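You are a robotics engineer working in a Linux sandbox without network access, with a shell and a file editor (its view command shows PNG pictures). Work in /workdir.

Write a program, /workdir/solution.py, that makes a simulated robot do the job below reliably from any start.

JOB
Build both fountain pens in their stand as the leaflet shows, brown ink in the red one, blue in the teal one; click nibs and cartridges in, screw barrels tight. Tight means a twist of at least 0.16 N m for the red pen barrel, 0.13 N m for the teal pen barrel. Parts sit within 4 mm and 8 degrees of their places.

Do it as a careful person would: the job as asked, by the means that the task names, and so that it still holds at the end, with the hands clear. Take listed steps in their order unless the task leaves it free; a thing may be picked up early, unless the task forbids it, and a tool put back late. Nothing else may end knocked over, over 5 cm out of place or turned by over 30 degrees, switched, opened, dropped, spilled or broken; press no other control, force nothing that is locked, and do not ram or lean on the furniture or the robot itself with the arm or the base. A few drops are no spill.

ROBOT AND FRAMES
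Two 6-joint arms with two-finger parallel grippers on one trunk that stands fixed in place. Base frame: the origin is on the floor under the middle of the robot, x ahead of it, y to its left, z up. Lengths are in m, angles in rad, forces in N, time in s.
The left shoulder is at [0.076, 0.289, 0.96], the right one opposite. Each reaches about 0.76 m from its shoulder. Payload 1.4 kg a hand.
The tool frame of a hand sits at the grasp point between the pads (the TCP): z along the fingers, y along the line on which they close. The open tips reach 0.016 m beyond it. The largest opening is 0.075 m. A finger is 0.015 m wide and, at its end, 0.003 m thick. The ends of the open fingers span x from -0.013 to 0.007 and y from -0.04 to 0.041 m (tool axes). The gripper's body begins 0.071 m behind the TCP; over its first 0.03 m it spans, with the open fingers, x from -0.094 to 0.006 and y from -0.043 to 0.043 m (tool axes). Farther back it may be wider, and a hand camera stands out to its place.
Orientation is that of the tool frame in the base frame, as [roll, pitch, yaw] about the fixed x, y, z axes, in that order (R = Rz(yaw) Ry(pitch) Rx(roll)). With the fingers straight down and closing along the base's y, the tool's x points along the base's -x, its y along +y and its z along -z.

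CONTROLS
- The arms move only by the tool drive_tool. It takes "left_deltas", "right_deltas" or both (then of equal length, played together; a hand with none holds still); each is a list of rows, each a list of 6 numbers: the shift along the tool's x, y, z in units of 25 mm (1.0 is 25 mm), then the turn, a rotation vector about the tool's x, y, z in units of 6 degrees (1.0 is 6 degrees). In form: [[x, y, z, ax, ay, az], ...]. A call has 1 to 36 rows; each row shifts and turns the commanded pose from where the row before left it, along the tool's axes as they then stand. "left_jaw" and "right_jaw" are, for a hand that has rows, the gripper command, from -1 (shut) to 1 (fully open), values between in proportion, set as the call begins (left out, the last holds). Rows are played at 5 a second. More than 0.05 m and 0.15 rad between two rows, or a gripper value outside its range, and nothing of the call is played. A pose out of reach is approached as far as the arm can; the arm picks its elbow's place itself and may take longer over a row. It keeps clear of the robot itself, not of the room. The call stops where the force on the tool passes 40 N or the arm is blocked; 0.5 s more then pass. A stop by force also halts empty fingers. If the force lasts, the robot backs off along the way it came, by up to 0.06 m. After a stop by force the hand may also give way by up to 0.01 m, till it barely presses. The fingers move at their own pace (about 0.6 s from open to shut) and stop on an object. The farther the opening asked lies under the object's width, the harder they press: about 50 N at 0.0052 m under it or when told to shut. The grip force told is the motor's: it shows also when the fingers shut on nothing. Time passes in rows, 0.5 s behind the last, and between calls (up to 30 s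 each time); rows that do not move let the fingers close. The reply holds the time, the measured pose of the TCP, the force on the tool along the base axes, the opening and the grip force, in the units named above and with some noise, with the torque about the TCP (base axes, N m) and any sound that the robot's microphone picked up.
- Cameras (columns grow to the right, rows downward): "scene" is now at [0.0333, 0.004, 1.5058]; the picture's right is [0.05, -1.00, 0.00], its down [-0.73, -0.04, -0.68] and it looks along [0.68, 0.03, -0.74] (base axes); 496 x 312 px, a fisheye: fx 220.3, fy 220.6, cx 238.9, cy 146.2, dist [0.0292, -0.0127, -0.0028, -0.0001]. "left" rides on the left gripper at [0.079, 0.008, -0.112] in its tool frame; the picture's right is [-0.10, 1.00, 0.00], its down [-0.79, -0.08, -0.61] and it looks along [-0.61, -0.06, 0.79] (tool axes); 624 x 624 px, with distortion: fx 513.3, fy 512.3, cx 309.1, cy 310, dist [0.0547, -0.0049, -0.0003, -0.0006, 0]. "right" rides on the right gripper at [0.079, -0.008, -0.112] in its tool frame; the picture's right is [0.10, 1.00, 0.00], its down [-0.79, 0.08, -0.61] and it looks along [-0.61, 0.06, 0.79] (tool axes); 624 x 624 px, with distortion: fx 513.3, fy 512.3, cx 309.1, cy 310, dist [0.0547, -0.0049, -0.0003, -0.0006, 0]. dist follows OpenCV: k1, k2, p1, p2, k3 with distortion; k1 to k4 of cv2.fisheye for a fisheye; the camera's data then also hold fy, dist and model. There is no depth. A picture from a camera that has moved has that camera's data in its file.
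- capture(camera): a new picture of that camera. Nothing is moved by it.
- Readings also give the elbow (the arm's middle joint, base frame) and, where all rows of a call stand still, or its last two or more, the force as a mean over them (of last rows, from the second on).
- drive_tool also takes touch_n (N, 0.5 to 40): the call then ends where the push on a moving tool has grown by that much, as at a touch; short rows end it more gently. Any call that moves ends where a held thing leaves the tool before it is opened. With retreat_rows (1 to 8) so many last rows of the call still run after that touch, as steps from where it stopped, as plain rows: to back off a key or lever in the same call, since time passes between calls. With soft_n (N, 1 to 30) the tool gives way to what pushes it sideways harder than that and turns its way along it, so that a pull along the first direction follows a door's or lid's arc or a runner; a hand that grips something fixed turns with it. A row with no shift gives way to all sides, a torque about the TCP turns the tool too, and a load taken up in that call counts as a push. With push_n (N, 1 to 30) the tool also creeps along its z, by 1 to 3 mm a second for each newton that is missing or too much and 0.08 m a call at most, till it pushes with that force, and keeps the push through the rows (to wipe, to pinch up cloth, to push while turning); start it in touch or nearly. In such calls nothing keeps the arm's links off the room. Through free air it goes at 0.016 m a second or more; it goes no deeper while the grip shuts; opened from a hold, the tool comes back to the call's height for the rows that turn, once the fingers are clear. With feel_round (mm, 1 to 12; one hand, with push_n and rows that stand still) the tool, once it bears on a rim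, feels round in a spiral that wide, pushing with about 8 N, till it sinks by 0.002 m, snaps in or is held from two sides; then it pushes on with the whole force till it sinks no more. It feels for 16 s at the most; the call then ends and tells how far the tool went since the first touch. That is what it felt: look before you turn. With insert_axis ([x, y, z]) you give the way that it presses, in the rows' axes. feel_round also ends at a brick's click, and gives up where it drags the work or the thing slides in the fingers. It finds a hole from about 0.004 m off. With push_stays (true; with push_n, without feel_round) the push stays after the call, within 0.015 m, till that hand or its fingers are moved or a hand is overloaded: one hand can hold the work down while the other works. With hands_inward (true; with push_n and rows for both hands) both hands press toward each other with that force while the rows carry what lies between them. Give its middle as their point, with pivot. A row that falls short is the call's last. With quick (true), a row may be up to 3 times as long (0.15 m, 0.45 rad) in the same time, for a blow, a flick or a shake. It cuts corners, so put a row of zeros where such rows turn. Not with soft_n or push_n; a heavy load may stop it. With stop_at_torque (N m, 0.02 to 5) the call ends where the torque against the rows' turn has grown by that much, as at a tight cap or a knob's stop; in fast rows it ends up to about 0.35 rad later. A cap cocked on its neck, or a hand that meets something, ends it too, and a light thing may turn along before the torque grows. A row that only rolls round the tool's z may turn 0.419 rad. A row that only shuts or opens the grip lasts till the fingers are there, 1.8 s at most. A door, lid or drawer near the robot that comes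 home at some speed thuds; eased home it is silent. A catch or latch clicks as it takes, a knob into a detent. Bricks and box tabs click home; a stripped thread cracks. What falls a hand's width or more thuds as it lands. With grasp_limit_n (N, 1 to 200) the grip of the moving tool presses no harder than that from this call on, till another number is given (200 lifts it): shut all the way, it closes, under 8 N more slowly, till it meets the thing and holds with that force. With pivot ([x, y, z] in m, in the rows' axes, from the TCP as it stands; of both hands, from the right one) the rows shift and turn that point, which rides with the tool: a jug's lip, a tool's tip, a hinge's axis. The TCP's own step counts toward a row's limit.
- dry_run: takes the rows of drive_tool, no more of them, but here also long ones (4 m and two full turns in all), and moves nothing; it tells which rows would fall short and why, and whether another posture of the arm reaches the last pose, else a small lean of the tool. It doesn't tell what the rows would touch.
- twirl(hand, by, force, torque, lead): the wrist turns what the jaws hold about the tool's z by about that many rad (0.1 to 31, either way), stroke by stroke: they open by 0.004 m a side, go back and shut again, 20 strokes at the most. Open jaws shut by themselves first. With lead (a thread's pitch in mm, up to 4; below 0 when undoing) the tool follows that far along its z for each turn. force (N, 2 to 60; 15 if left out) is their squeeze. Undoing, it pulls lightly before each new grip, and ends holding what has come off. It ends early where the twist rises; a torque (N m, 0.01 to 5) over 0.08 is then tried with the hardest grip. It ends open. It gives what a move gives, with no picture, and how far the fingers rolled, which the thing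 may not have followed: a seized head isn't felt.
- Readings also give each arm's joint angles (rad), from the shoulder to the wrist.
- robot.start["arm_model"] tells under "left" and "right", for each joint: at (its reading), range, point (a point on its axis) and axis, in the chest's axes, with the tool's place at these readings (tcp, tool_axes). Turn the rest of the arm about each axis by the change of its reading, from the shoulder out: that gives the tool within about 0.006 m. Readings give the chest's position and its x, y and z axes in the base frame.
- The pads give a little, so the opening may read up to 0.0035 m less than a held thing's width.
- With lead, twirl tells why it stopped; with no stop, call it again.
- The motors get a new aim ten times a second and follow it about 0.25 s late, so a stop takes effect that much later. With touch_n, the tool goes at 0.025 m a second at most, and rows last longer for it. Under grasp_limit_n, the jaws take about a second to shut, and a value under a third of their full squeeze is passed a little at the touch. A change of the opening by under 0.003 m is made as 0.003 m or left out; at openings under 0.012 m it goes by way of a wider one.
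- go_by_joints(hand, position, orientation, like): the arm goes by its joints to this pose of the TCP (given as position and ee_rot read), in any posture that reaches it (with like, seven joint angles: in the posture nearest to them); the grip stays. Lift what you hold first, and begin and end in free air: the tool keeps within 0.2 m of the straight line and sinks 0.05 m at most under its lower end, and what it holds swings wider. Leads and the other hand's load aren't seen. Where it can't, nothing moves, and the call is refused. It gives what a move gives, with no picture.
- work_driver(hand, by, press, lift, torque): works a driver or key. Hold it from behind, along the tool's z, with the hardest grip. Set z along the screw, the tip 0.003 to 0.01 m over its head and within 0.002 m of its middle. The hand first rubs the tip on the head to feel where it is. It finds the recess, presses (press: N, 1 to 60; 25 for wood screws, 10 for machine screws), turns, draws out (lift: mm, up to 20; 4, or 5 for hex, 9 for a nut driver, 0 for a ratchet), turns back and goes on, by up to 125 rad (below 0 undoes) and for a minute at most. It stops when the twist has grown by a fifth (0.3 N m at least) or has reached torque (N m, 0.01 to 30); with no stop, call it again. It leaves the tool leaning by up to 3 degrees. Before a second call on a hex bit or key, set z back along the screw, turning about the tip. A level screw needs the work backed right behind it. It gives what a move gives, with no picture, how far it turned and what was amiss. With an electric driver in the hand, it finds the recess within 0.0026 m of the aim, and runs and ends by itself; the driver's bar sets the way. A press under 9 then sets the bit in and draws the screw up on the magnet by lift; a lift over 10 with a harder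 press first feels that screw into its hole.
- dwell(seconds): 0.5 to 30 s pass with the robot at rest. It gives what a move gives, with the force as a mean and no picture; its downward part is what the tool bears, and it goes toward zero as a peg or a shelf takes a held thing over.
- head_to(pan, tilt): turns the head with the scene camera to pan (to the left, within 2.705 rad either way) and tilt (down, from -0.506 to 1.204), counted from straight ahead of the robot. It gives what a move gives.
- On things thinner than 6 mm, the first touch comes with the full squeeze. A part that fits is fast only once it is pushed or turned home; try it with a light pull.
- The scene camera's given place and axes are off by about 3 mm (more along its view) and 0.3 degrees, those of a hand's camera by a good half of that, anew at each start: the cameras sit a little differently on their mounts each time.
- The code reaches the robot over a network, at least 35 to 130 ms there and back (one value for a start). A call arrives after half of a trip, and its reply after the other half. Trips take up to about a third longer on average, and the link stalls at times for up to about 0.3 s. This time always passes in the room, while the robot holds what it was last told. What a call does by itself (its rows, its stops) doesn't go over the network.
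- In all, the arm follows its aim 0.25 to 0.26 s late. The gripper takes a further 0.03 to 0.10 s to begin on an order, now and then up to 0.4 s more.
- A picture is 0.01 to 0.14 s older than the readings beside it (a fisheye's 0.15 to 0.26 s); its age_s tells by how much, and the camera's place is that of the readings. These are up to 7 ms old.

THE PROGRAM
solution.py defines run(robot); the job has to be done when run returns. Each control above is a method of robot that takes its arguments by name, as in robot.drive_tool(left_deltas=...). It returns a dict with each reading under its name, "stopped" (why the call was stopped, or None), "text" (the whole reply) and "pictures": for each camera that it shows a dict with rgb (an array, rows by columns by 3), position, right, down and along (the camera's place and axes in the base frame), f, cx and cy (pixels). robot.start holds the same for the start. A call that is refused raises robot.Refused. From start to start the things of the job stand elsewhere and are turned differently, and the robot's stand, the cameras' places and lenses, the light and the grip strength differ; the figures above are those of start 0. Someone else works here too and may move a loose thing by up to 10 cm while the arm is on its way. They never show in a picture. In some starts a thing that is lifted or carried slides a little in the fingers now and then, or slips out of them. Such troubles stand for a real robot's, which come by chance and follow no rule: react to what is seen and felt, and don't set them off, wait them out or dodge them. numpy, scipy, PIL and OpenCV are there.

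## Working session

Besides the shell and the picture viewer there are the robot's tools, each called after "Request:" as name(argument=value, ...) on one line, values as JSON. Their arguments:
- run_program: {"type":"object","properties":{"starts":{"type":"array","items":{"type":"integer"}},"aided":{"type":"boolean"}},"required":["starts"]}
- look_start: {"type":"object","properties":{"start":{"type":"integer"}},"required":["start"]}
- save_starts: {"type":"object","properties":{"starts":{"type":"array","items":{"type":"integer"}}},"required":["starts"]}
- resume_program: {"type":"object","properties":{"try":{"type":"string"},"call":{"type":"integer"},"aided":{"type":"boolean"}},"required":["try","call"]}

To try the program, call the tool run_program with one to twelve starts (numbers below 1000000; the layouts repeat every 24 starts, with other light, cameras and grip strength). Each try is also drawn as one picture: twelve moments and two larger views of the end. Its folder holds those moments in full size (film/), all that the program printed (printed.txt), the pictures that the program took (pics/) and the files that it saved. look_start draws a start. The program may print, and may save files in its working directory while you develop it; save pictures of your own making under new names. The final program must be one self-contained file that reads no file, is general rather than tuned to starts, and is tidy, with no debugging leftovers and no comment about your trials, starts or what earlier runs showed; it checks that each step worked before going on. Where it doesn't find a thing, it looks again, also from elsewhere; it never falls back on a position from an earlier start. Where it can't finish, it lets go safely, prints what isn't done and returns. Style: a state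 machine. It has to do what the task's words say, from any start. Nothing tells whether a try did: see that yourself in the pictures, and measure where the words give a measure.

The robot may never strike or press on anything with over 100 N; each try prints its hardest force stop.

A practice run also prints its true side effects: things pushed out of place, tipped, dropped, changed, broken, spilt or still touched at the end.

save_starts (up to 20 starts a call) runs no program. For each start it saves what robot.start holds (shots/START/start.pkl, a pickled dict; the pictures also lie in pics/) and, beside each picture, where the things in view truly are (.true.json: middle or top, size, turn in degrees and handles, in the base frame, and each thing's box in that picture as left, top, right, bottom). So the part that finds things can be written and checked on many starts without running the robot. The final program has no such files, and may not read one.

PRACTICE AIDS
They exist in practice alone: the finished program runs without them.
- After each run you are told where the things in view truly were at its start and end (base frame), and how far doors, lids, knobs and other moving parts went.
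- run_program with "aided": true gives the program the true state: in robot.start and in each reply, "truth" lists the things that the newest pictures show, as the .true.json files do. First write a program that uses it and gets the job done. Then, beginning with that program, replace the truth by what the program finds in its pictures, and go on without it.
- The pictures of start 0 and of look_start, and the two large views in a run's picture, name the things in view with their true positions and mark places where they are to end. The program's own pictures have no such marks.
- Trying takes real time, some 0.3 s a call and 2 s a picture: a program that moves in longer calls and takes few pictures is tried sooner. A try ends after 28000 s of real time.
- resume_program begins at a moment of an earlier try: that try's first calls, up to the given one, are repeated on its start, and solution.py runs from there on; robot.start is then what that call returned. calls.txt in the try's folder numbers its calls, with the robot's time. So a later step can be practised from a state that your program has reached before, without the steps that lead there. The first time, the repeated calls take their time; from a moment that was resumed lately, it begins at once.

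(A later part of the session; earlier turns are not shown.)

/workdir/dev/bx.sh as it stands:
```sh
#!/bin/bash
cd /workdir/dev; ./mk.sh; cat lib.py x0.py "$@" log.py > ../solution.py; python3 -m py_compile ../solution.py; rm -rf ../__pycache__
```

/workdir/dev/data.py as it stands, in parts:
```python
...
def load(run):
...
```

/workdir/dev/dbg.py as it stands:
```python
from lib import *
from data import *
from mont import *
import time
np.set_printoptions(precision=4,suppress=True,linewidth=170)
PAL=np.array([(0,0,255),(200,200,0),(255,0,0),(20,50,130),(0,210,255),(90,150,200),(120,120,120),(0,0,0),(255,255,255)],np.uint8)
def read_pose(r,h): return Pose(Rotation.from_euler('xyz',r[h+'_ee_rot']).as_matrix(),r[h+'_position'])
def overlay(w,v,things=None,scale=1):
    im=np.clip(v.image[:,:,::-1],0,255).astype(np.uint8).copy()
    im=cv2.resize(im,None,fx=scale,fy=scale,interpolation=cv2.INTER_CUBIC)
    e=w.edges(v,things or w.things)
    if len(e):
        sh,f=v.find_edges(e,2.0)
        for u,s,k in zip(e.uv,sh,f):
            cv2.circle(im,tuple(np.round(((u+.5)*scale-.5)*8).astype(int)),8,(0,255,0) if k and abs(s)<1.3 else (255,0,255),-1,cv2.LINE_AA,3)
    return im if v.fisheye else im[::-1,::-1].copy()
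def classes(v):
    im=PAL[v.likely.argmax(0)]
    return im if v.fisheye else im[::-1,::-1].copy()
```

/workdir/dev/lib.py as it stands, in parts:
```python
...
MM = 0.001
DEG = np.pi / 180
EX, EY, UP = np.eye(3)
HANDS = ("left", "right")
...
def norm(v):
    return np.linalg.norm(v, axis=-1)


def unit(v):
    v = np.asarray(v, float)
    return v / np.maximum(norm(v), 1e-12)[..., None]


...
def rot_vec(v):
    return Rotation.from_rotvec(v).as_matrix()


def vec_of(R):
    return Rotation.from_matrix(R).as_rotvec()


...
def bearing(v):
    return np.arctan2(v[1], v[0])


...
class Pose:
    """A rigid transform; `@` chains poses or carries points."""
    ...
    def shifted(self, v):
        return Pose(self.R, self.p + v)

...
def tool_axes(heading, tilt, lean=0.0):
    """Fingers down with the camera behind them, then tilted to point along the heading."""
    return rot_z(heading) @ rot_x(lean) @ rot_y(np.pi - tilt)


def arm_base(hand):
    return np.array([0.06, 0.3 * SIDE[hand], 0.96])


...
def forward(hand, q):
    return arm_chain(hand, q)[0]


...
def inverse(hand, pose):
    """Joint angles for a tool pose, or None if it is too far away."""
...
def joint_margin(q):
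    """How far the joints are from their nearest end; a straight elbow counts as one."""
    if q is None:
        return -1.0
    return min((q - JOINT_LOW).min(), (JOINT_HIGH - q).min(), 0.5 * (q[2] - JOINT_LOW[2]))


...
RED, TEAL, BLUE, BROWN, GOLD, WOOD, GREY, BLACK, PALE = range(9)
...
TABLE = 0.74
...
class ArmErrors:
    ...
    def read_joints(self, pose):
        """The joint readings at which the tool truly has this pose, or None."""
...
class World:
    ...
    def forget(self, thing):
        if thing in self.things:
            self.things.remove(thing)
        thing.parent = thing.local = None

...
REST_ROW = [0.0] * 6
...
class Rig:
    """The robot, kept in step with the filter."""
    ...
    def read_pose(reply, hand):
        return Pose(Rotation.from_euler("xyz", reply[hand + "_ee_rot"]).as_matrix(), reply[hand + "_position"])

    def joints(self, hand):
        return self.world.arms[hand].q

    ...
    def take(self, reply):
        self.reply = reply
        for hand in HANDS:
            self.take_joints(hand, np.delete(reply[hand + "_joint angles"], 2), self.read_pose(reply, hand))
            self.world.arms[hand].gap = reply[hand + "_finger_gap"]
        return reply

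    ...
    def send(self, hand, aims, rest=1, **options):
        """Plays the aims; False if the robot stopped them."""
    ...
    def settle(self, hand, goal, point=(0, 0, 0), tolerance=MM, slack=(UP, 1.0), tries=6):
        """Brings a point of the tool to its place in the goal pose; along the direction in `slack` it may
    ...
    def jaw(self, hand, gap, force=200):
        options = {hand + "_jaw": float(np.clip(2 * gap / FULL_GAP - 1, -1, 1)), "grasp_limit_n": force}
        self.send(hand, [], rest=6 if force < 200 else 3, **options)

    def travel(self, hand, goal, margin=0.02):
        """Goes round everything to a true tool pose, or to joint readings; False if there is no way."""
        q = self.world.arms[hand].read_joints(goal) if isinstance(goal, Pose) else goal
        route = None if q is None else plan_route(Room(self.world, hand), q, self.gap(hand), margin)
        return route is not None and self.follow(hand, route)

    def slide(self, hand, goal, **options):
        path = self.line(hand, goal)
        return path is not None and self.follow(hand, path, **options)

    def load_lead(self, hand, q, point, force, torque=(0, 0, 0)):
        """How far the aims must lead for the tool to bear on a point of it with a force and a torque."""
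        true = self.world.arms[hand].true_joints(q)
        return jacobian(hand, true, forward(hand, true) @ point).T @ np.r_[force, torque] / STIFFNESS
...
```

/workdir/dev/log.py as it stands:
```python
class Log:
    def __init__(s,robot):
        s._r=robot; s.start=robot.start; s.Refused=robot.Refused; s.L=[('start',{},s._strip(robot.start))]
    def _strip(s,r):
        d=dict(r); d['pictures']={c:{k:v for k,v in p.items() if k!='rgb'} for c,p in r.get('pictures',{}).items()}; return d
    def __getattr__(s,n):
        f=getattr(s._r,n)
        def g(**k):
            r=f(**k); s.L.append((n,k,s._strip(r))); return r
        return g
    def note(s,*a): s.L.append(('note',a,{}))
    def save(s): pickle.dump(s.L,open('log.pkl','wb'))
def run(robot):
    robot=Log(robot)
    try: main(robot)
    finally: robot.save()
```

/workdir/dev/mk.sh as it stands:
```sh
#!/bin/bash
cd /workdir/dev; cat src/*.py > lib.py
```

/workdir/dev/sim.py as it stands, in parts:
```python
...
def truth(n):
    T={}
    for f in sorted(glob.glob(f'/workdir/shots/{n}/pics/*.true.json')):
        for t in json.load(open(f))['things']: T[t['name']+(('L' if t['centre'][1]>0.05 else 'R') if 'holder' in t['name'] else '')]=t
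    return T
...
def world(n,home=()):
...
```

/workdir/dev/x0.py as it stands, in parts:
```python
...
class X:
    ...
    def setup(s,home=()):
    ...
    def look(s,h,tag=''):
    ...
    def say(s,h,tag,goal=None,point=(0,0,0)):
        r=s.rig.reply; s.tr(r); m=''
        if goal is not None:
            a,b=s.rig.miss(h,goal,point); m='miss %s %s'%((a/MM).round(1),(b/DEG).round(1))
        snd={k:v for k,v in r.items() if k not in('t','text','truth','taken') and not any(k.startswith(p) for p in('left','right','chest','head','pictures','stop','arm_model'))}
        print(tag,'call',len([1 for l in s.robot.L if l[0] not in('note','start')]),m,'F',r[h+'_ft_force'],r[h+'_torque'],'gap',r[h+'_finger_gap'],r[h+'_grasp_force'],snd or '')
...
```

```bash
cd /workdir/dev; export OMP_NUM_THREADS=1
cat j.py; cat > lead.py <<'E'
import sys,pickle,glob
from lib import *
np.set_printoptions(precision=1,suppress=True,linewidth=170)
L=pickle.load(open(glob.glob(f'/workdir/runs/{sys.argv[1]}*')[0]+'/log.pkl','rb')); a,b=int(sys.argv[2]),int(sys.argv[3])
cmd={h:Rig.read_pose(L[0][2],h) for h in HANDS}
for i,(n,k,r) in enumerate(L):
    if n!='drive_tool': continue
    for h in HANDS:
        if h+'_deltas' not in k: continue
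        for row in k[h+'_deltas']: cmd[h]=cmd[h]@Pose(rot_vec(np.array(row[3:])*6*DEG),np.array(row[:3])*.025)
        m=Rig.read_pose(r,h); q=np.delete(r[h+'_joint angles'],2); c=inverse(h,cmd[h])
        if a<=i<=b: print(i,h,len(k[h+'_deltas']),'t',r['t'],'d',(cmd[h].p-m.p)/MM,round(norm(cmd[h].p-m.p)/MM),'rot',round(norm(vec_of(cmd[h].R@m.R.T))/DEG,1),'lead',None if c is None else (c-q)/DEG,'F',r[h+'_ft_force'],r['stopped'] and r['stopped'][:50])
        if r['stopped']: cmd[h]=m
E
python3 lead.py 012 26 32; python3 lead.py 012 84 91; python3 lead.py 011 88 93
```

```text
from dbg import *
import sys
def history(run):
    L,S=load(run); r0=L[0][2]; cmd={h:read_pose(r0,h) for h in HANDS}; out=[]; n=0; last=r0
    for name,k,r in L[1:]:
        if name=='note': continue
        n+=1
        for h in HANDS:
            if h+'_deltas' in k:
                a0=inverse(h,cmd[h])
                for row in k[h+'_deltas']: cmd[h]=cmd[h]@Pose(rot_vec(np.array(row[3:])*6*DEG),np.array(row[:3])*0.025)
                q=lambda r:(np.delete(r[h+'_joint angles'],2)+inverse(h,read_pose(r,h)))/2
                out.append((n,h,a0,inverse(h,cmd[h]),q(last),q(r),len(k[h+'_deltas'])))
        if 'left_position' in r: last=r
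    return out
if __name__=='__main__':
    np.set_printoptions(precision=2,formatter={'float':lambda x:'%6.2f'%x})
    for n,h,a0,a1,q0,q1,rows in history(sys.argv[1]):
        if int(sys.argv[2])<=n<=int(sys.argv[3]): print(n,h[0],rows,'daim',(a1-a0)/DEG,'dq',(q1-q0)/DEG,'lead',(a1-q1)/DEG)
26 left 3 t 412.1 d [-14.4  28.2 -48.5] 58 rot 8.1 lead [-1.6  5.9  1.2  0.8  0.9 -1.6] F [2.2, -2.0, 13.6] None
27 left 3 t 413.2 d [-23.   34.1 -59.2] 72 rot 10.4 lead [-1.6  7.1  1.9  1.4  0.9 -1.6] F [1.5, -2.9, 17.3] None
28 left 3 t 414.4 d [-32.1  39.8 -68.6] 86 rot 12.9 lead [-1.6  8.2  2.4  2.   1.  -1.7] F [-1.2, -0.1, 21.7] None
29 left 3 t 415.5 d [-39.6  45.  -77. ] 98 rot 14.9 lead [-1.7  9.4  2.8  2.5  1.  -1.7] F [0.1, -1.3, 24.8] None
30 left 3 t 416.7 d [-48.7  51.2 -83.8] 110 rot 16.9 lead [-1.7 10.4  3.5  3.   0.9 -1.7] F [0.9, -0.6, 27.0] None
31 left 3 t 417.8 d [-57.1  57.  -90.1] 121 rot 18.9 lead [-1.8 11.2  4.3  3.3  1.  -1.7] F [-0.9, -0.6, 29.5] None
32 left 4 t 419.1 d [-23.1  33.9 -58.6] 72 rot 10.5 lead [-1.6  7.1  1.7  1.5  0.9 -1.6] F [-0.9, 0.0, 17.3] None
84 right 3 t 497.2 d [-37.4 -42.2 -80.7] 98 rot 14.3 lead [-0.5  6.8  5.4  2.2  0.9 -1.8] F [1.1, 0.1, 18.5] None
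85 right 3 t 498.4 d [-48.7 -51.5 -93.1] 117 rot 17.7 lead [-0.5  8.1  6.1  3.4  1.  -1.8] F [-0.3, -1.0, 21.5] None
86 right 3 t 499.5 d [ -60.   -60.  -100.4] 131 rot 20.7 lead [-0.5  9.2  6.6  4.9  0.9 -1.6] F [0.3, -1.5, 23.8] None
87 right 3 t 500.6 d [ -70.9  -69.6 -106.6] 146 rot 23.6 lead [-0.5 10.1  7.4  6.2  1.  -1.7] F [1.9, 0.6, 27.0] None
88 right 3 t 501.9 d [ -89.1  -86.1 -127.6] 178 rot 29.4 lead [-0.4 12.4  8.8  8.3  1.4 -1.9] F [-0.7, -0.3, 4.7] stopped in row 3 (right hand): the arm was blocked
89 right 8 t 503.9 d [-103.9  -86.9 -130.4] 188 rot 33.0 lead [ 0.4 14.2  7.3 11.6  0.6 -0.6] F [-2.6, -1.5, 4.4] stopped in row 7 (right hand): the arm was blocked
90 right 6 t 505.6 d [-49.3 -40.7 -81.8] 104 rot 17.0 lead [ 0.3  8.1  3.3  5.5  0.4 -0.3] F [-2.8, -2.5, 23.1] None
91 right 6 t 507.4 d [-2.9  4.6  0.5] 5 rot 0.9 lead [ 0.4  0.5 -1.   0.7 -0.2  1.2] F [-8.2, -8.2, -1.2] None
88 left 3 t 359.8 d [-52.2  46.3 -69.2] 98 rot 15.9 lead [-0.9  6.8  4.4  4.6  1.2  0.2] F [0.8, -0.2, 20.9] None
89 left 3 t 360.9 d [-60.2  51.2 -74.5] 109 rot 18.0 lead [-0.8  7.7  4.6  5.7  1.3  0.2] F [-0.6, -0.3, 23.9] None
90 left 3 t 362.1 d [-68.8  57.8 -79. ] 120 rot 20.0 lead [-0.9  8.2  5.2  6.5  1.3  0.2] F [-1.4, 1.7, 25.9] None
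91 left 3 t 363.2 d [-78.3  64.6 -82.9] 131 rot 22.3 lead [-1.   8.9  5.8  7.5  1.4  0.2] F [2.0, -1.2, 26.8] None
92 left 3 t 364.4 d [-88.2  71.3 -88.5] 144 rot 24.8 lead [-1.   9.7  6.3  8.6  1.3  0.2] F [1.1, -0.1, 29.5] None
93 left 5 t 365.9 d [-42.9  39.6 -61.3] 85 rot 13.5 lead [-0.8  5.9  3.7  3.8  1.2  0.2] F [-0.7, 1.0, 18.6] None
```

```bash
cd /workdir/dev; export OMP_NUM_THREADS=1; cat > x5.py <<'E'
def main(robot):
    x=X(robot); x.setup(); rig,w=x.rig,x.w; h='left'; sv,arm=rig.servos[h],w.arms[h]
    p=np.array([0.52,-0.125,TABLE]); tip=np.array([.007,0,.016])
    for t in range(30,60,2):
        R=tool_axes(bearing(p-arm_base(h)),t*DEG); goal=Pose(R,p-R@tip)
        if joint_margin(arm.read_joints(goal.shifted(.05*UP)))>0.12 and joint_margin(arm.read_joints(goal))>0.12: break
    print('tilt',t,norm((p-arm_base(h))[:2]))
    rig.jaw(h,0.06)
    print(rig.travel(h,goal.shifted(0.09*UP),0.01)); x.look(h,'far'); rig.jaw(h,0)
    def down():
        rig.slide(h,goal.shifted(0.012*UP)); rig.slide(h,goal.shifted(-0.002*UP),free=False); x.say(h,'touch',goal,tip)
    def lag():
        a,b=forward(h,sv.aim),forward(h,rig.joints(h)); print('      lag',round(norm(a.p-b.p)/MM),round(norm(vec_of(a.R@b.R.T))/DEG,1),((sv.aim-rig.joints(h))/DEG).round(1))
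    def sync():
        T=forward(h,arm.read_joints(goal.shifted(0.04*UP)))
        try:
            rig.take(robot.go_by_joints(hand=h,position=T.p.tolist(),orientation=Rotation.from_matrix(T.R).as_euler('xyz').tolist())); sv.aim=inverse(h,T)
        except robot.Refused as e: print('refused',e); sv.aim=rig.joints(h).copy(); rig.slide(h,goal.shifted(0.04*UP))
        x.say(h,'sync',goal,tip)
    def ff(F):
        ok=rig.send(h,[q+rig.load_lead(h,q,tip,-F*UP)],rest=2); x.say(h,'ff %g'%F,goal,tip); lag(); return ok
    def push(F,n=15,**k):
        ax=(forward(h,sv.aim).R.T@-UP).tolist()
        try: r=rig.take(robot.drive_tool(left_deltas=[REST_ROW]*n,push_n=F,insert_axis=ax,**k))
        except robot.Refused as e: print('refused',e); return
        x.say(h,'push %g'%F,goal,tip); print('     ',r['t'],r['stopped'],r.get('left_mean force'),[l for l in r['text'].split('\n') if not l.startswith(('left_','right_','chest','head','t:'))])
    down(); q=rig.joints(h).copy()
    for F in(8,12,14,16,17,18,19,20,21,22,24,26,28):
        if not ff(F): break
    sync(); down()
    push(28,25); push(28,25); push(28,25)
    rig.take(robot.dwell(seconds=1)); x.say(h,'dwell',goal,tip)
    sync(); down(); q=rig.joints(h).copy()
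    ff(14); push(28,25); push(28,25,push_stays=True); push(28,25,push_stays=True)
    rig.take(robot.dwell(seconds=1)); x.say(h,'dwell',goal,tip)
    sync()
E
./bx.sh x5.py
```

```text
(no output)
```

Request:
run_program(starts=[21], aided=true)

```text
start 21: the program ran to its end; ended at 74 s after 33 calls; force stops 0; side effects: none; picture: runs/014_start21/film.png
truly, at the start (base frame, m): pen stand middle [0.444, 0.015, 0.756], turned -98.0 degrees; teal desk pen cap middle [0.442, -0.204, 0.794], turned -2.0 degrees; red nib section middle [0.424, -0.118, 0.748], turned 139.0 degrees; brown ink cartridge middle [0.392, -0.203, 0.793], turned -2.0 degrees; red pen barrel middle [0.523, 0.227, 0.823], turned -2.0 degrees; blue ink cartridge middle [0.423, 0.231, 0.793], turned -2.0 degrees; teal pen barrel middle [0.492, -0.206, 0.823], turned -2.0 degrees; pen part holder middle [0.417, -0.203, 0.772], turned -2.0 degrees; pen part holder middle [0.448, 0.23, 0.772], turned -2.0 degrees; pen leaflet middle [0.647, -0.041, 0.873], turned -96.0 degrees
truly, at the end (base frame, m): pen stand middle [0.444, 0.015, 0.756], turned -98.0 degrees; red desk pen cap middle [0.473, 0.229, 0.794], turned -2.0 degrees; teal desk pen cap middle [0.442, -0.204, 0.794], turned -2.0 degrees; brown ink cartridge middle [0.392, -0.203, 0.793], turned -2.0 degrees; red pen barrel middle [0.523, 0.227, 0.823], turned -2.0 degrees; blue ink cartridge middle [0.423, 0.231, 0.793], turned -2.0 degrees; teal pen barrel middle [0.492, -0.206, 0.823], turned -2.0 degrees; pen leaflet middle [0.652, -0.042, 0.873], turned -95.0 degrees; pen part holder middle [0.417, -0.203, 0.772], turned -2.0 degrees; pen part holder middle [0.448, 0.23, 0.772], turned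 -2.0 degrees
.2] F [-11.6, 11.9, 24.3] [0.01, 0.3, -0.05] gap 0.0 35.3 
      48.0 None [-10.57, 9.99, 17.96] ["left joints allow a turn about the tool's z of: [1.92, -2.094]", 'stops so far: 1']
push 28 call 22 miss [-5.8  6.9 11.4] [0.2 0.5 0.3] F [-10.5, 9.2, 29.2] [0.08, 0.43, 0.01] gap 0.0 34.7 
      53.5 None [-13.87, 12.79, 28.13] ["left joints allow a turn about the tool's z of: [1.92, -2.094]", 'stops so far: 1']
push 28 call 23 miss [-5.8  6.8 11.5] [0.2 0.6 0.2] F [-13.1, 12.7, 29.9] [0.04, 0.38, -0.03] gap 0.0 35.2 
      59.0 None [-13.54, 12.33, 29.06] ["left joints allow a turn about the tool's z of: [1.92, -2.094]", 'stops so far: 1']
dwell call 24 miss [-5.8  6.8 11.5] [0.2 0.6 0.2] F [-13.6, 12.2, 28.6] [0.06, 0.41, -0.09] gap 0.0 34.9 
sync call 25 miss [ -1.5  -0.8 -18.6] [-0.4 -0.2  0.1] F [10.4, -8.7, -1.6] [-0.09, -0.13, 0.02] gap 0.0 35.5 
touch call 27 miss [-0.1  2.  -2. ] [0.5 0.3 0.1] F [0.8, 0.2, 3.2] [0.14, 0.01, -0.04] gap 0.0 34.8 
ff 14 call 28 miss [ 4.4 -2.6  9.7] [-0.5 -1.   0.2] F [1.7, 0.8, 12.4] [-0.1, 0.02, -0.01] gap 0.0 35.1 
      lag 106 16.3 [0.1 5.1 3.6 7.7 0.2 0. ]
push 28 call 29 miss [ 0.9 -1.6  5.8] [-0.9 -1.1  0. ] F [-2.5, 3.3, 3.5] [0.0, -0.03, -0.03] gap 0.0 34.6 
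      68.9 stopped in row 13 (left hand): the arm was blocked (hand on something outside); the commanded pose is now the measured one [-7.84, 7.23, 20.12] ["left joints allow a turn about the tool's z of: [1.92, -2.094]", 'stops so far: 2', 'stopped in row 13 (left hand): the arm was blocked (hand on something outside); the commanded pose is now the measured one']
push 28 call 30 miss [-7.9  6.8  6.6] [ 0.  -0.2  0. ] F [-2.3, 2.2, 10.0] [0.03, 0.06, -0.05] gap 0.0 34.9 
      70.7 None [-7.44, 7.12, 5.43] ['left hand out of reach, approached as far as the arm can: row 6 (row 6: the arm is stretched; short by 0.0 m and 0.0 rad)', "left joints allow a turn about the tool's z of: [1.92, -2.094]", 'stops so far: 2']
push 28 call 31 miss [-7.9  6.7  6.9] [ 0.  -0.2 -0. ] F [-3.4, 2.6, 9.0] [0.06, 0.13, 0.02] gap 0.0 35.6 
      71.4 None None ['left hand out of reach, approached as far as the arm can: row 1 (row 1: the arm is stretched; short by 0.0 m and 0.0 rad)', "left joints allow a turn about the tool's z of: [1.92, -2.094]", 'stops so far: 2']
dwell call 32 miss [-7.9  6.7  6.9] [ 0.  -0.2 -0. ] F [-3.8, 3.2, 9.3] [0.01, 0.06, -0.01] gap 0.0 35.1 
sync call 33 miss [  5.3  -6.  -23.5] [-1.5 -1.8  0. ] F [10.0, -9.1, -1.4] [0.1, 0.1, 0.01] gap 0.0 35.2
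```

```bash
cd /workdir; cut -c1-420 runs/014_start21/printed.txt | sed 's/gap.*//' | head -100
```

```text
nib 0 0.4073899 [ 0.426 -0.113  0.748] -130.0
nib 1 0.5694287 [0.335 0.081 0.748] 14.999999999999998
tilt 34 0.6262786919575023
False
 look 1 left far d [ 1.3 -8.7 -3.4] [-3.76  0.46  2.49] cap0:0.79 holderL:0.87 ink2:1.00
touch call 11 miss [ 0.2 -0.9  1.3] [-0.  -0.3 -0.1] F [1.1, 0.6, 2.9] [0.05, 0.1, -0.11] 
ff 8 call 12 miss [ 2.8 -3.4  6.8] [-0.4 -1.  -0.1] F [2.3, -3.0, 6.7] [0.01, 0.07, -0.02] 
      lag 61 9.3 [0.1 3.3 1.4 4.6 0.3 0. ]
ff 12 call 13 miss [ 4.3 -4.8  9.1] [-0.7 -1.4 -0. ] F [-8.1, 7.6, 10.0] [-0.11, -0.04, -0.05] 
      lag 91 13.8 [0.1 4.9 2.3 6.6 0.3 0. ]
ff 14 call 14 miss [ 5.  -5.1 10.1] [-0.8 -1.7  0. ] F [-7.1, 6.1, 11.5] [-0.12, -0.02, -0.02] 
      lag 107 16.1 [0.1 5.4 3.4 7.3 0.5 0.1]
ff 16 call 15 miss [ 5.2 -5.1 10.6] [-0.9 -1.8  0. ] F [-4.7, 4.7, 14.9] [-0.13, -0.03, -0.03] 
      lag 122 18.5 [0.1 6.1 4.1 8.2 0.4 0. ]
ff 17 call 16 miss [ 6.1 -4.9 11.6] [-0.9 -1.8  0.1] F [5.3, -4.3, 16.0] [-0.05, 0.13, -0.01] 
      lag 129 19.7 [ 0.   6.7  3.8  9.2  0.4 -0. ]
The left arm was stopped: stopped in row 3 (left hand): the arm was blocked (hand on something outside); the commanded pose is now the measured one
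ff 18 call 17 miss [ 1.6 -3.6  5.4] [-0.3 -0.8 -0.1] F [-3.0, 1.8, 1.7] [0.05, -0.05, 0.01] 
      lag 2 0.2 [ 0.   0.3 -0.2  0.1 -0.  -0.1]
sync call 18 miss [ -0.9  -1.4 -19.9] [-0.3 -0.5 -0.1] F [0.8, 0.6, -2.5] [-0.06, -0.03, -0.04] 
touch call 20 miss [ 0.6 -0.9  2.7] [-0.  -0.2  0. ] F [0.8, -1.5, 1.5] [-0.03, 0.13, 0.0] 
push 28 call 21 miss [-5.3  6.5 10.4] [0.5 0.7 0.2] F [-11.6, 11.9, 24.3] [0.01, 0.3, -0.05] 
      48.0 None [-10.57, 9.99, 17.96] ["left joints allow a turn about the tool's z of: [1.92, -2.094]", 'stops so far: 1']
push 28 call 22 miss [-5.8  6.9 11.4] [0.2 0.5 0.3] F [-10.5, 9.2, 29.2] [0.08, 0.43, 0.01] 
      53.5 None [-13.87, 12.79, 28.13] ["left joints allow a turn about the tool's z of: [1.92, -2.094]", 'stops so far: 1']
push 28 call 23 miss [-5.8  6.8 11.5] [0.2 0.6 0.2] F [-13.1, 12.7, 29.9] [0.04, 0.38, -0.03] 
      59.0 None [-13.54, 12.33, 29.06] ["left joints allow a turn about the tool's z of: [1.92, -2.094]", 'stops so far: 1']
dwell call 24 miss [-5.8  6.8 11.5] [0.2 0.6 0.2] F [-13.6, 12.2, 28.6] [0.06, 0.41, -0.09] 
sync call 25 miss [ -1.5  -0.8 -18.6] [-0.4 -0.2  0.1] F [10.4, -8.7, -1.6] [-0.09, -0.13, 0.02] 
touch call 27 miss [-0.1  2.  -2. ] [0.5 0.3 0.1] F [0.8, 0.2, 3.2] [0.14, 0.01, -0.04] 
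ff 14 call 28 miss [ 4.4 -2.6  9.7] [-0.5 -1.   0.2] F [1.7, 0.8, 12.4] [-0.1, 0.02, -0.01] 
      lag 106 16.3 [0.1 5.1 3.6 7.7 0.2 0. ]
push 28 call 29 miss [ 0.9 -1.6  5.8] [-0.9 -1.1  0. ] F [-2.5, 3.3, 3.5] [0.0, -0.03, -0.03] 
      68.9 stopped in row 13 (left hand): the arm was blocked (hand on something outside); the commanded pose is now the measured one [-7.84, 7.23, 20.12] ["left joints allow a turn about the tool's z of: [1.92, -2.094]", 'stops so far: 2', 'stopped in row 13 (left hand): the arm was blocked (hand on something outside); the commanded pose is now the measured one']
push 28 call 30 miss [-7.9  6.8  6.6] [ 0.  -0.2  0. ] F [-2.3, 2.2, 10.0] [0.03, 0.06, -0.05] 
      70.7 None [-7.44, 7.12, 5.43] ['left hand out of reach, approached as far as the arm can: row 6 (row 6: the arm is stretched; short by 0.0 m and 0.0 rad)', "left joints allow a turn about the tool's z of: [1.92, -2.094]", 'stops so far: 2']
push 28 call 31 miss [-7.9  6.7  6.9] [ 0.  -0.2 -0. ] F [-3.4, 2.6, 9.0] [0.06, 0.13, 0.02] 
      71.4 None None ['left hand out of reach, approached as far as the arm can: row 1 (row 1: the arm is stretched; short by 0.0 m and 0.0 rad)', "left joints allow a turn about the tool's z of: [1.92, -2.094]", 'stops so far: 2']
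dwell call 32 miss [-7.9  6.7  6.9] [ 0.  -0.2 -0. ] F [-3.8, 3.2, 9.3] [0.01, 0.06, -0.01] 
sync call 33 miss [  5.3  -6.  -23.5] [-1.5 -1.8  0. ] F [10.0, -9.1, -1.4] [0.1, 0.1, 0.01] 
```

```bash
cd /workdir/dev; export OMP_NUM_THREADS=1
cat > x6.py <<'E'
def main(robot):
    x=X(robot); x.setup(); rig,w=x.rig,x.w; h='left'; sv,arm=rig.servos[h],w.arms[h]; tip=np.array([.007,0,.016])
    for p in(np.array([0.444,0.015,TABLE+.032]),np.array([0.36,-0.2,TABLE+.046])):
        out=unit((p-arm_base(h))*[1,1,0])
        for t in range(14,60,2):
            R=tool_axes(bearing(out),t*DEG); goal=Pose(R,p-R@tip)
            if joint_margin(arm.read_joints(goal.shifted(.06*UP)))>0.1 and joint_margin(arm.read_joints(goal))>0.1: break
        print('tilt',t,norm((p-arm_base(h))[:2]))
        if p[0]<0.4: w.forget(x.P['ink',BROWN])
        rig.jaw(h,0.06)
        if not rig.travel(h,goal.shifted(0.07*UP),0.01): print('no route'); continue
        x.look(h,'far'); rig.jaw(h,0)
        for u in(0,0.2,0.4):
            rig.slide(h,goal.shifted(0.02*UP)); rig.settle(h,goal.shifted(0.02*UP),tolerance=3*MM); rig.slide(h,goal.shifted(-0.002*UP),free=False); x.say(h,'touch',goal,tip); q=rig.joints(h).copy()
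            for F in range(12,36,2):
                aim=q+rig.load_lead(h,q,tip,F*(u*out-UP)); ok=rig.send(h,[aim],rest=8); a,b=forward(h,aim),forward(h,rig.joints(h)); f=np.array(rig.reply.get('left_mean force',[0,0,0]))
                print('u',u,'F',F,ok,'got',round(f[2],1),round(-f@out,1),'lag',round(norm(a.p-b.p)/MM),round((a.p-b.p)[2]/MM),round(norm(vec_of(a.R@b.R.T))/DEG,1),((aim-rig.joints(h))/DEG).round(1))
                if not ok: break
            if ok: rig.send(h,[q])
        rig.slide(h,goal.shifted(0.07*UP))
E
./bx.sh x6.py
```

```text
(no output)
```

Request:
run_program(starts=[21], aided=true)

```text
start 21: the program ran to its end; ended at 206 s after 95 calls; force stops 0; side effects: none; picture: runs/015_start21/film.png
truly, at the start (base frame, m): pen stand middle [0.444, 0.015, 0.756], turned -98.0 degrees; teal desk pen cap middle [0.442, -0.204, 0.794], turned -2.0 degrees; red nib section middle [0.424, -0.118, 0.748], turned 139.0 degrees; brown ink cartridge middle [0.392, -0.203, 0.793], turned -2.0 degrees; red pen barrel middle [0.523, 0.227, 0.823], turned -2.0 degrees; blue ink cartridge middle [0.423, 0.231, 0.793], turned -2.0 degrees; teal pen barrel middle [0.492, -0.206, 0.823], turned -2.0 degrees; pen part holder middle [0.417, -0.203, 0.772], turned -2.0 degrees; pen part holder middle [0.448, 0.23, 0.772], turned -2.0 degrees; pen leaflet middle [0.647, -0.041, 0.873], turned -96.0 degrees
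truly, at the end (base frame, m): teal desk pen cap middle [0.443, -0.205, 0.794], turned -1.0 degrees; brown ink cartridge middle [0.393, -0.204, 0.793], turned -1.0 degrees; red pen barrel middle [0.523, 0.227, 0.823], turned -2.0 degrees; teal pen barrel middle [0.493, -0.207, 0.823], turned -1.0 degrees; pen part holder middle [0.418, -0.205, 0.772], turned -1.0 degrees; pen leaflet middle [0.647, -0.041, 0.873], turned -96.0 degrees; pen part holder middle [0.448, 0.23, 0.772], turned -2.0 degrees
4 True got 13.6 -4.7 lag 93 -72 14.4 [-0.2  5.3  3.2  6.   0.1 -0.1]
u 0 F 16 True got 14.7 0.8 lag 104 -80 16.3 [-0.2  6.1  3.5  6.7  0.2 -0. ]
u 0 F 18 True got 16.8 -0.6 lag 117 -89 18.3 [-0.2  6.8  4.1  7.4  0.2 -0.1]
u 0 F 20 True got 18.1 2.9 lag 129 -97 20.4 [-0.2  7.6  4.5  8.3  0.3 -0.1]
u 0 F 22 True got 20.2 -0.4 lag 140 -103 22.2 [-0.2  8.3  4.7  9.1  0.3 -0.1]
u 0 F 24 True got 22.6 -2.9 lag 152 -111 24.2 [-0.3  9.2  5.  10.1  0.4 -0.1]
The left arm was stopped: stopped in row 9 (left hand): the arm was blocked (hand on something outside); the commanded pose is now the measured one
u 0 F 26 False got 24.2 -1.4 lag 175 -127 28.0 [-0.2 10.5  5.8 11.7 -0.1 -0.1]
touch call 74 miss [ 6.8 -5.7  0.2] [-1.5 -1.2  0.2] F [5.1, -5.4, 9.9] [0.18, 0.16, -0.1] gap 0.0 38.5 
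u 0.2 F 12 True got 14.0 1.3 lag 61 -54 7.5 [-0.   4.5  1.8  1.2  0.4  0. ]
u 0.2 F 14 True got 16.1 -0.3 lag 71 -62 8.8 [-0.   5.2  2.1  1.5  0.5 -0. ]
u 0.2 F 16 True got 17.6 2.9 lag 80 -70 10.0 [-0.1  5.9  2.5  1.6  0.4 -0. ]
u 0.2 F 18 True got 20.5 -1.5 lag 90 -78 11.3 [-0.1  6.6  2.8  1.9  0.6  0. ]
u 0.2 F 20 True got 21.8 -0.5 lag 100 -86 12.6 [-0.1  7.4  2.9  2.3  0.6 -0.1]
u 0.2 F 22 True got 23.2 4.3 lag 109 -94 13.9 [-0.1  8.1  3.3  2.5  0.6 -0.1]
u 0.2 F 24 True got 24.3 5.2 lag 119 -101 15.1 [-0.1  8.8  3.5  2.7  0.6 -0.1]
The left arm was stopped: stopped in row 6 (left hand): the arm was blocked (hand on something outside); the commanded pose is now the measured one
u 0.2 F 26 False got 27.0 1.9 lag 136 -116 17.2 [ 0.  10.1  4.1  3.   0.3  0. ]
touch call 85 miss [ 5.2 -3.2  0.1] [-0.8 -0.8  0.1] F [1.5, -0.7, 5.6] [0.16, 0.1, -0.07] gap 0.0 38.6 
u 0.4 F 12 True got 14.3 4.6 lag 48 -46 4.0 [-0.   3.9  1.9 -1.8  0.3 -0. ]
u 0.4 F 14 True got 17.0 0.3 lag 56 -54 4.7 [-0.1  4.6  2.1 -2.1  0.4 -0.1]
u 0.4 F 16 True got 18.5 5.3 lag 64 -61 5.3 [-0.1  5.3  2.3 -2.4  0.4 -0. ]
u 0.4 F 18 True got 19.6 6.9 lag 72 -69 5.9 [-0.1  5.9  2.6 -2.7  0.4 -0.1]
u 0.4 F 20 True got 21.8 7.6 lag 80 -76 6.6 [-0.1  6.6  2.9 -2.9  0.5 -0.1]
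u 0.4 F 22 True got 24.3 3.2 lag 88 -83 7.3 [-0.1  7.2  3.2 -3.2  0.5 -0.1]
u 0.4 F 24 True got 26.1 3.5 lag 95 -90 7.9 [-0.1  8.   3.2 -3.3  0.5 -0.1]
u 0.4 F 26 True got 27.8 5.8 lag 103 -98 8.7 [-0.2  8.6  3.5 -3.4  0.5 -0.2]
The left arm was stopped: stopped in row 4 (left hand): the arm was blocked (hand on something outside); the commanded pose is now the measured one
u 0.4 F 28 False got 28.5 10.1 lag 118 -111 9.8 [ 0.   9.8  4.  -4.   0.4  0. ]
```

```bash
cd /workdir; cut -c1-140 runs/015_start21/printed.txt | sed 's/gap.*//' | head -100
```

```text
nib 0 0.45296758 [ 0.424 -0.114  0.748] -125.00000000000001
nib 1 0.57490253 [0.334 0.082 0.748] 10.0
tilt 14 0.47820602254676803
 look 1 left far d [-0.3 10.4 -3.8] [-0.59  2.76  2.41] stand:0.96 nib0:0.67
touch call 11 miss [ 1.5 -1.6  0.9] [-0.  -0.4  0. ] F [-0.1, 1.0, 4.5] [-0.03, 0.17, 0.06] 
u 0 F 12 True got 11.2 -0.7 lag 47 -38 6.6 [ 0.1  3.8  2.   0.8  0.2 -0.1]
u 0 F 14 True got 12.9 0.4 lag 55 -44 7.7 [ 0.1  4.4  2.3  1.   0.2 -0. ]
u 0 F 16 True got 14.7 1.3 lag 63 -50 8.8 [ 0.2  5.1  2.6  1.1  0.3 -0. ]
u 0 F 18 True got 16.6 -0.5 lag 70 -55 9.9 [ 0.1  5.6  3.   1.3  0.3 -0.1]
u 0 F 20 True got 18.3 -0.3 lag 78 -61 11.0 [ 0.1  6.3  3.3  1.5  0.3 -0.1]
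u 0 F 22 True got 20.5 -0.5 lag 86 -66 12.1 [ 0.1  6.8  3.7  1.6  0.5 -0. ]
u 0 F 24 True got 22.2 -0.8 lag 92 -71 13.1 [ 0.   7.5  3.9  1.7  0.3 -0.1]
u 0 F 26 True got 23.6 0.7 lag 99 -76 14.0 [ 0.1  8.1  4.1  1.8  0.5 -0.1]
u 0 F 28 True got 25.9 -0.6 lag 105 -80 15.0 [-0.1  8.7  4.4  1.9  0.4 -0.1]
u 0 F 30 True got 26.8 2.7 lag 111 -83 15.8 [-0.   9.   4.8  2.   0.5 -0.1]
u 0 F 32 True got 28.8 -2.3 lag 117 -87 16.8 [ 0.   9.4  5.1  2.2  0.5 -0.1]
u 0 F 34 True got 30.2 -2.9 lag 123 -90 17.7 [-0.1  9.9  5.4  2.4  0.5 -0.1]
touch call 27 miss [ 0.4  0.3 -0. ] [ 0.4  0.2 -0.2] F [1.2, -0.3, 2.2] [-0.04, 0.16, -0.01] 
u 0.2 F 12 True got 10.7 0.8 lag 35 -33 2.6 [ 0.   3.4  1.4 -2.2  0.1 -0.1]
u 0.2 F 14 True got 12.4 5.4 lag 40 -38 3.0 [ 0.   3.9  1.7 -2.7  0.2 -0. ]
u 0.2 F 16 True got 14.7 1.2 lag 46 -44 3.4 [ 0.1  4.5  1.9 -3.   0.2  0. ]
u 0.2 F 18 True got 16.0 5.3 lag 52 -49 3.8 [ 0.1  5.1  2.1 -3.4  0.2 -0. ]
u 0.2 F 20 True got 18.7 0.4 lag 58 -55 4.3 [ 0.   5.7  2.4 -3.9  0.2 -0.1]
u 0.2 F 22 True got 20.1 5.1 lag 63 -60 4.6 [ 0.   6.2  2.7 -4.3  0.2 -0. ]
u 0.2 F 24 True got 21.9 4.4 lag 69 -65 5.0 [ 0.1  6.8  2.9 -4.7  0.3 -0.1]
u 0.2 F 26 True got 23.8 3.6 lag 74 -70 5.4 [-0.   7.3  3.1 -5.1  0.3 -0.1]
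u 0.2 F 28 True got 25.7 6.5 lag 80 -75 5.8 [ 0.   7.9  3.4 -5.4  0.3 -0.1]
u 0.2 F 30 True got 27.3 6.3 lag 86 -80 6.3 [ 0.   8.4  3.6 -5.8  0.3 -0.1]
u 0.2 F 32 True got 29.2 6.3 lag 91 -86 6.6 [-0.   9.   3.9 -6.3  0.3 -0.1]
u 0.2 F 34 True got 30.3 5.6 lag 94 -88 6.6 [ 0.   9.1  4.1 -6.7  0.3 -0.2]
touch call 43 miss [-1.5  1.5 -1.6] [0.4 0.2 0. ] F [0.8, -0.3, 3.4] [0.13, 0.04, -0.02] 
u 0.4 F 12 True got 9.2 4.0 lag 26 -26 0.8 [-0.1  3.   0.7 -4.4 -0.2 -0. ]
u 0.4 F 14 True got 10.8 6.8 lag 31 -30 1.1 [-0.1  3.5  0.8 -5.4 -0.1  0. ]
u 0.4 F 16 True got 13.8 3.8 lag 36 -35 1.4 [-0.1  4.   1.  -6.4 -0.1 -0. ]
u 0.4 F 18 True got 14.8 8.8 lag 40 -39 1.7 [-0.1  4.5  1.2 -7.4 -0.1 -0. ]
u 0.4 F 20 True got 17.7 4.6 lag 45 -44 2.0 [-0.1  5.1  1.3 -8.4 -0.1 -0. ]
u 0.4 F 22 True got 18.3 11.6 lag 49 -48 2.3 [-0.1  5.6  1.4 -9.3 -0.1 -0. ]
u 0.4 F 24 True got 20.7 10.1 lag 54 -52 2.7 [ -0.1   6.1   1.7 -10.4  -0.2  -0. ]
u 0.4 F 26 True got 22.4 9.4 lag 58 -57 3.0 [ -0.1   6.6   1.8 -11.3  -0.1  -0. ]
u 0.4 F 28 True got 24.5 9.6 lag 63 -61 3.3 [ -0.2   7.1   2.  -12.4  -0.2  -0.1]
u 0.4 F 30 True got 26.1 9.6 lag 67 -65 3.6 [ -0.    7.6   2.1 -13.4  -0.1  -0.1]
u 0.4 F 32 True got 28.4 10.5 lag 72 -70 3.9 [ -0.1   8.1   2.3 -14.4  -0.2  -0.1]
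u 0.4 F 34 True got 30.0 14.6 lag 76 -74 4.2 [ -0.1   8.6   2.5 -15.3  -0.2  -0.1]
tilt 28 0.58309518948453
 look 2 left far d [-0.1  3.  -4.4] [ 0.9   0.22 -0.36] barrel1:0.82 cap1:0.83 holderR:0.77
touch call 63 miss [-0.3  0.5 -1.3] [0.3 0.2 0.1] F [0.7, -2.2, 3.0] [0.13, -0.01, 0.09] 
u 0 F 12 True got 11.2 -4.0 lag 80 -63 12.4 [-0.2  4.6  2.7  5.1  0.  -0. ]
u 0 F 14 True got 13.6 -4.7 lag 93 -72 14.4 [-0.2  5.3  3.2  6.   0.1 -0.1]
u 0 F 16 True got 14.7 0.8 lag 104 -80 16.3 [-0.2  6.1  3.5  6.7  0.2 -0. ]
u 0 F 18 True got 16.8 -0.6 lag 117 -89 18.3 [-0.2  6.8  4.1  7.4  0.2 -0.1]
u 0 F 20 True got 18.1 2.9 lag 129 -97 20.4 [-0.2  7.6  4.5  8.3  0.3 -0.1]
u 0 F 22 True got 20.2 -0.4 lag 140 -103 22.2 [-0.2  8.3  4.7  9.1  0.3 -0.1]
u 0 F 24 True got 22.6 -2.9 lag 152 -111 24.2 [-0.3  9.2  5.  10.1  0.4 -0.1]
The left arm was stopped: stopped in row 9 (left hand): the arm was blocked (hand on something outside); the commanded pose is now the measu
u 0 F 26 False got 24.2 -1.4 lag 175 -127 28.0 [-0.2 10.5  5.8 11.7 -0.1 -0.1]
touch call 74 miss [ 6.8 -5.7  0.2] [-1.5 -1.2  0.2] F [5.1, -5.4, 9.9] [0.18, 0.16, -0.1] 
u 0.2 F 12 True got 14.0 1.3 lag 61 -54 7.5 [-0.   4.5  1.8  1.2  0.4  0. ]
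u 0.2 F 14 True got 16.1 -0.3 lag 71 -62 8.8 [-0.   5.2  2.1  1.5  0.5 -0. ]
u 0.2 F 16 True got 17.6 2.9 lag 80 -70 10.0 [-0.1  5.9  2.5  1.6  0.4 -0. ]
u 0.2 F 18 True got 20.5 -1.5 lag 90 -78 11.3 [-0.1  6.6  2.8  1.9  0.6  0. ]
u 0.2 F 20 True got 21.8 -0.5 lag 100 -86 12.6 [-0.1  7.4  2.9  2.3  0.6 -0.1]
u 0.2 F 22 True got 23.2 4.3 lag 109 -94 13.9 [-0.1  8.1  3.3  2.5  0.6 -0.1]
u 0.2 F 24 True got 24.3 5.2 lag 119 -101 15.1 [-0.1  8.8  3.5  2.7  0.6 -0.1]
The left arm was stopped: stopped in row 6 (left hand): the arm was blocked (hand on something outside); the commanded pose is now the measu
u 0.2 F 26 False got 27.0 1.9 lag 136 -116 17.2 [ 0.  10.1  4.1  3.   0.3  0. ]
touch call 85 miss [ 5.2 -3.2  0.1] [-0.8 -0.8  0.1] F [1.5, -0.7, 5.6] [0.16, 0.1, -0.07] 
u 0.4 F 12 True got 14.3 4.6 lag 48 -46 4.0 [-0.   3.9  1.9 -1.8  0.3 -0. ]
u 0.4 F 14 True got 17.0 0.3 lag 56 -54 4.7 [-0.1  4.6  2.1 -2.1  0.4 -0.1]
u 0.4 F 16 True got 18.5 5.3 lag 64 -61 5.3 [-0.1  5.3  2.3 -2.4  0.4 -0. ]
u 0.4 F 18 True got 19.6 6.9 lag 72 -69 5.9 [-0.1  5.9  2.6 -2.7  0.4 -0.1]
u 0.4 F 20 True got 21.8 7.6 lag 80 -76 6.6 [-0.1  6.6  2.9 -2.9  0.5 -0.1]
u 0.4 F 22 True got 24.3 3.2 lag 88 -83 7.3 [-0.1  7.2  3.2 -3.2  0.5 -0.1]
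u 0.4 F 24 True got 26.1 3.5 lag 95 -90 7.9 [-0.1  8.   3.2 -3.3  0.5 -0.1]
u 0.4 F 26 True got 27.8 5.8 lag 103 -98 8.7 [-0.2  8.6  3.5 -3.4  0.5 -0.2]
The left arm was stopped: stopped in row 4 (left hand): the arm was blocked (hand on something outside); the commanded pose is now the measu
u 0.4 F 28 False got 28.5 10.1 lag 118 -111 9.8 [ 0.   9.8  4.  -4.   0.4  0. ]
```

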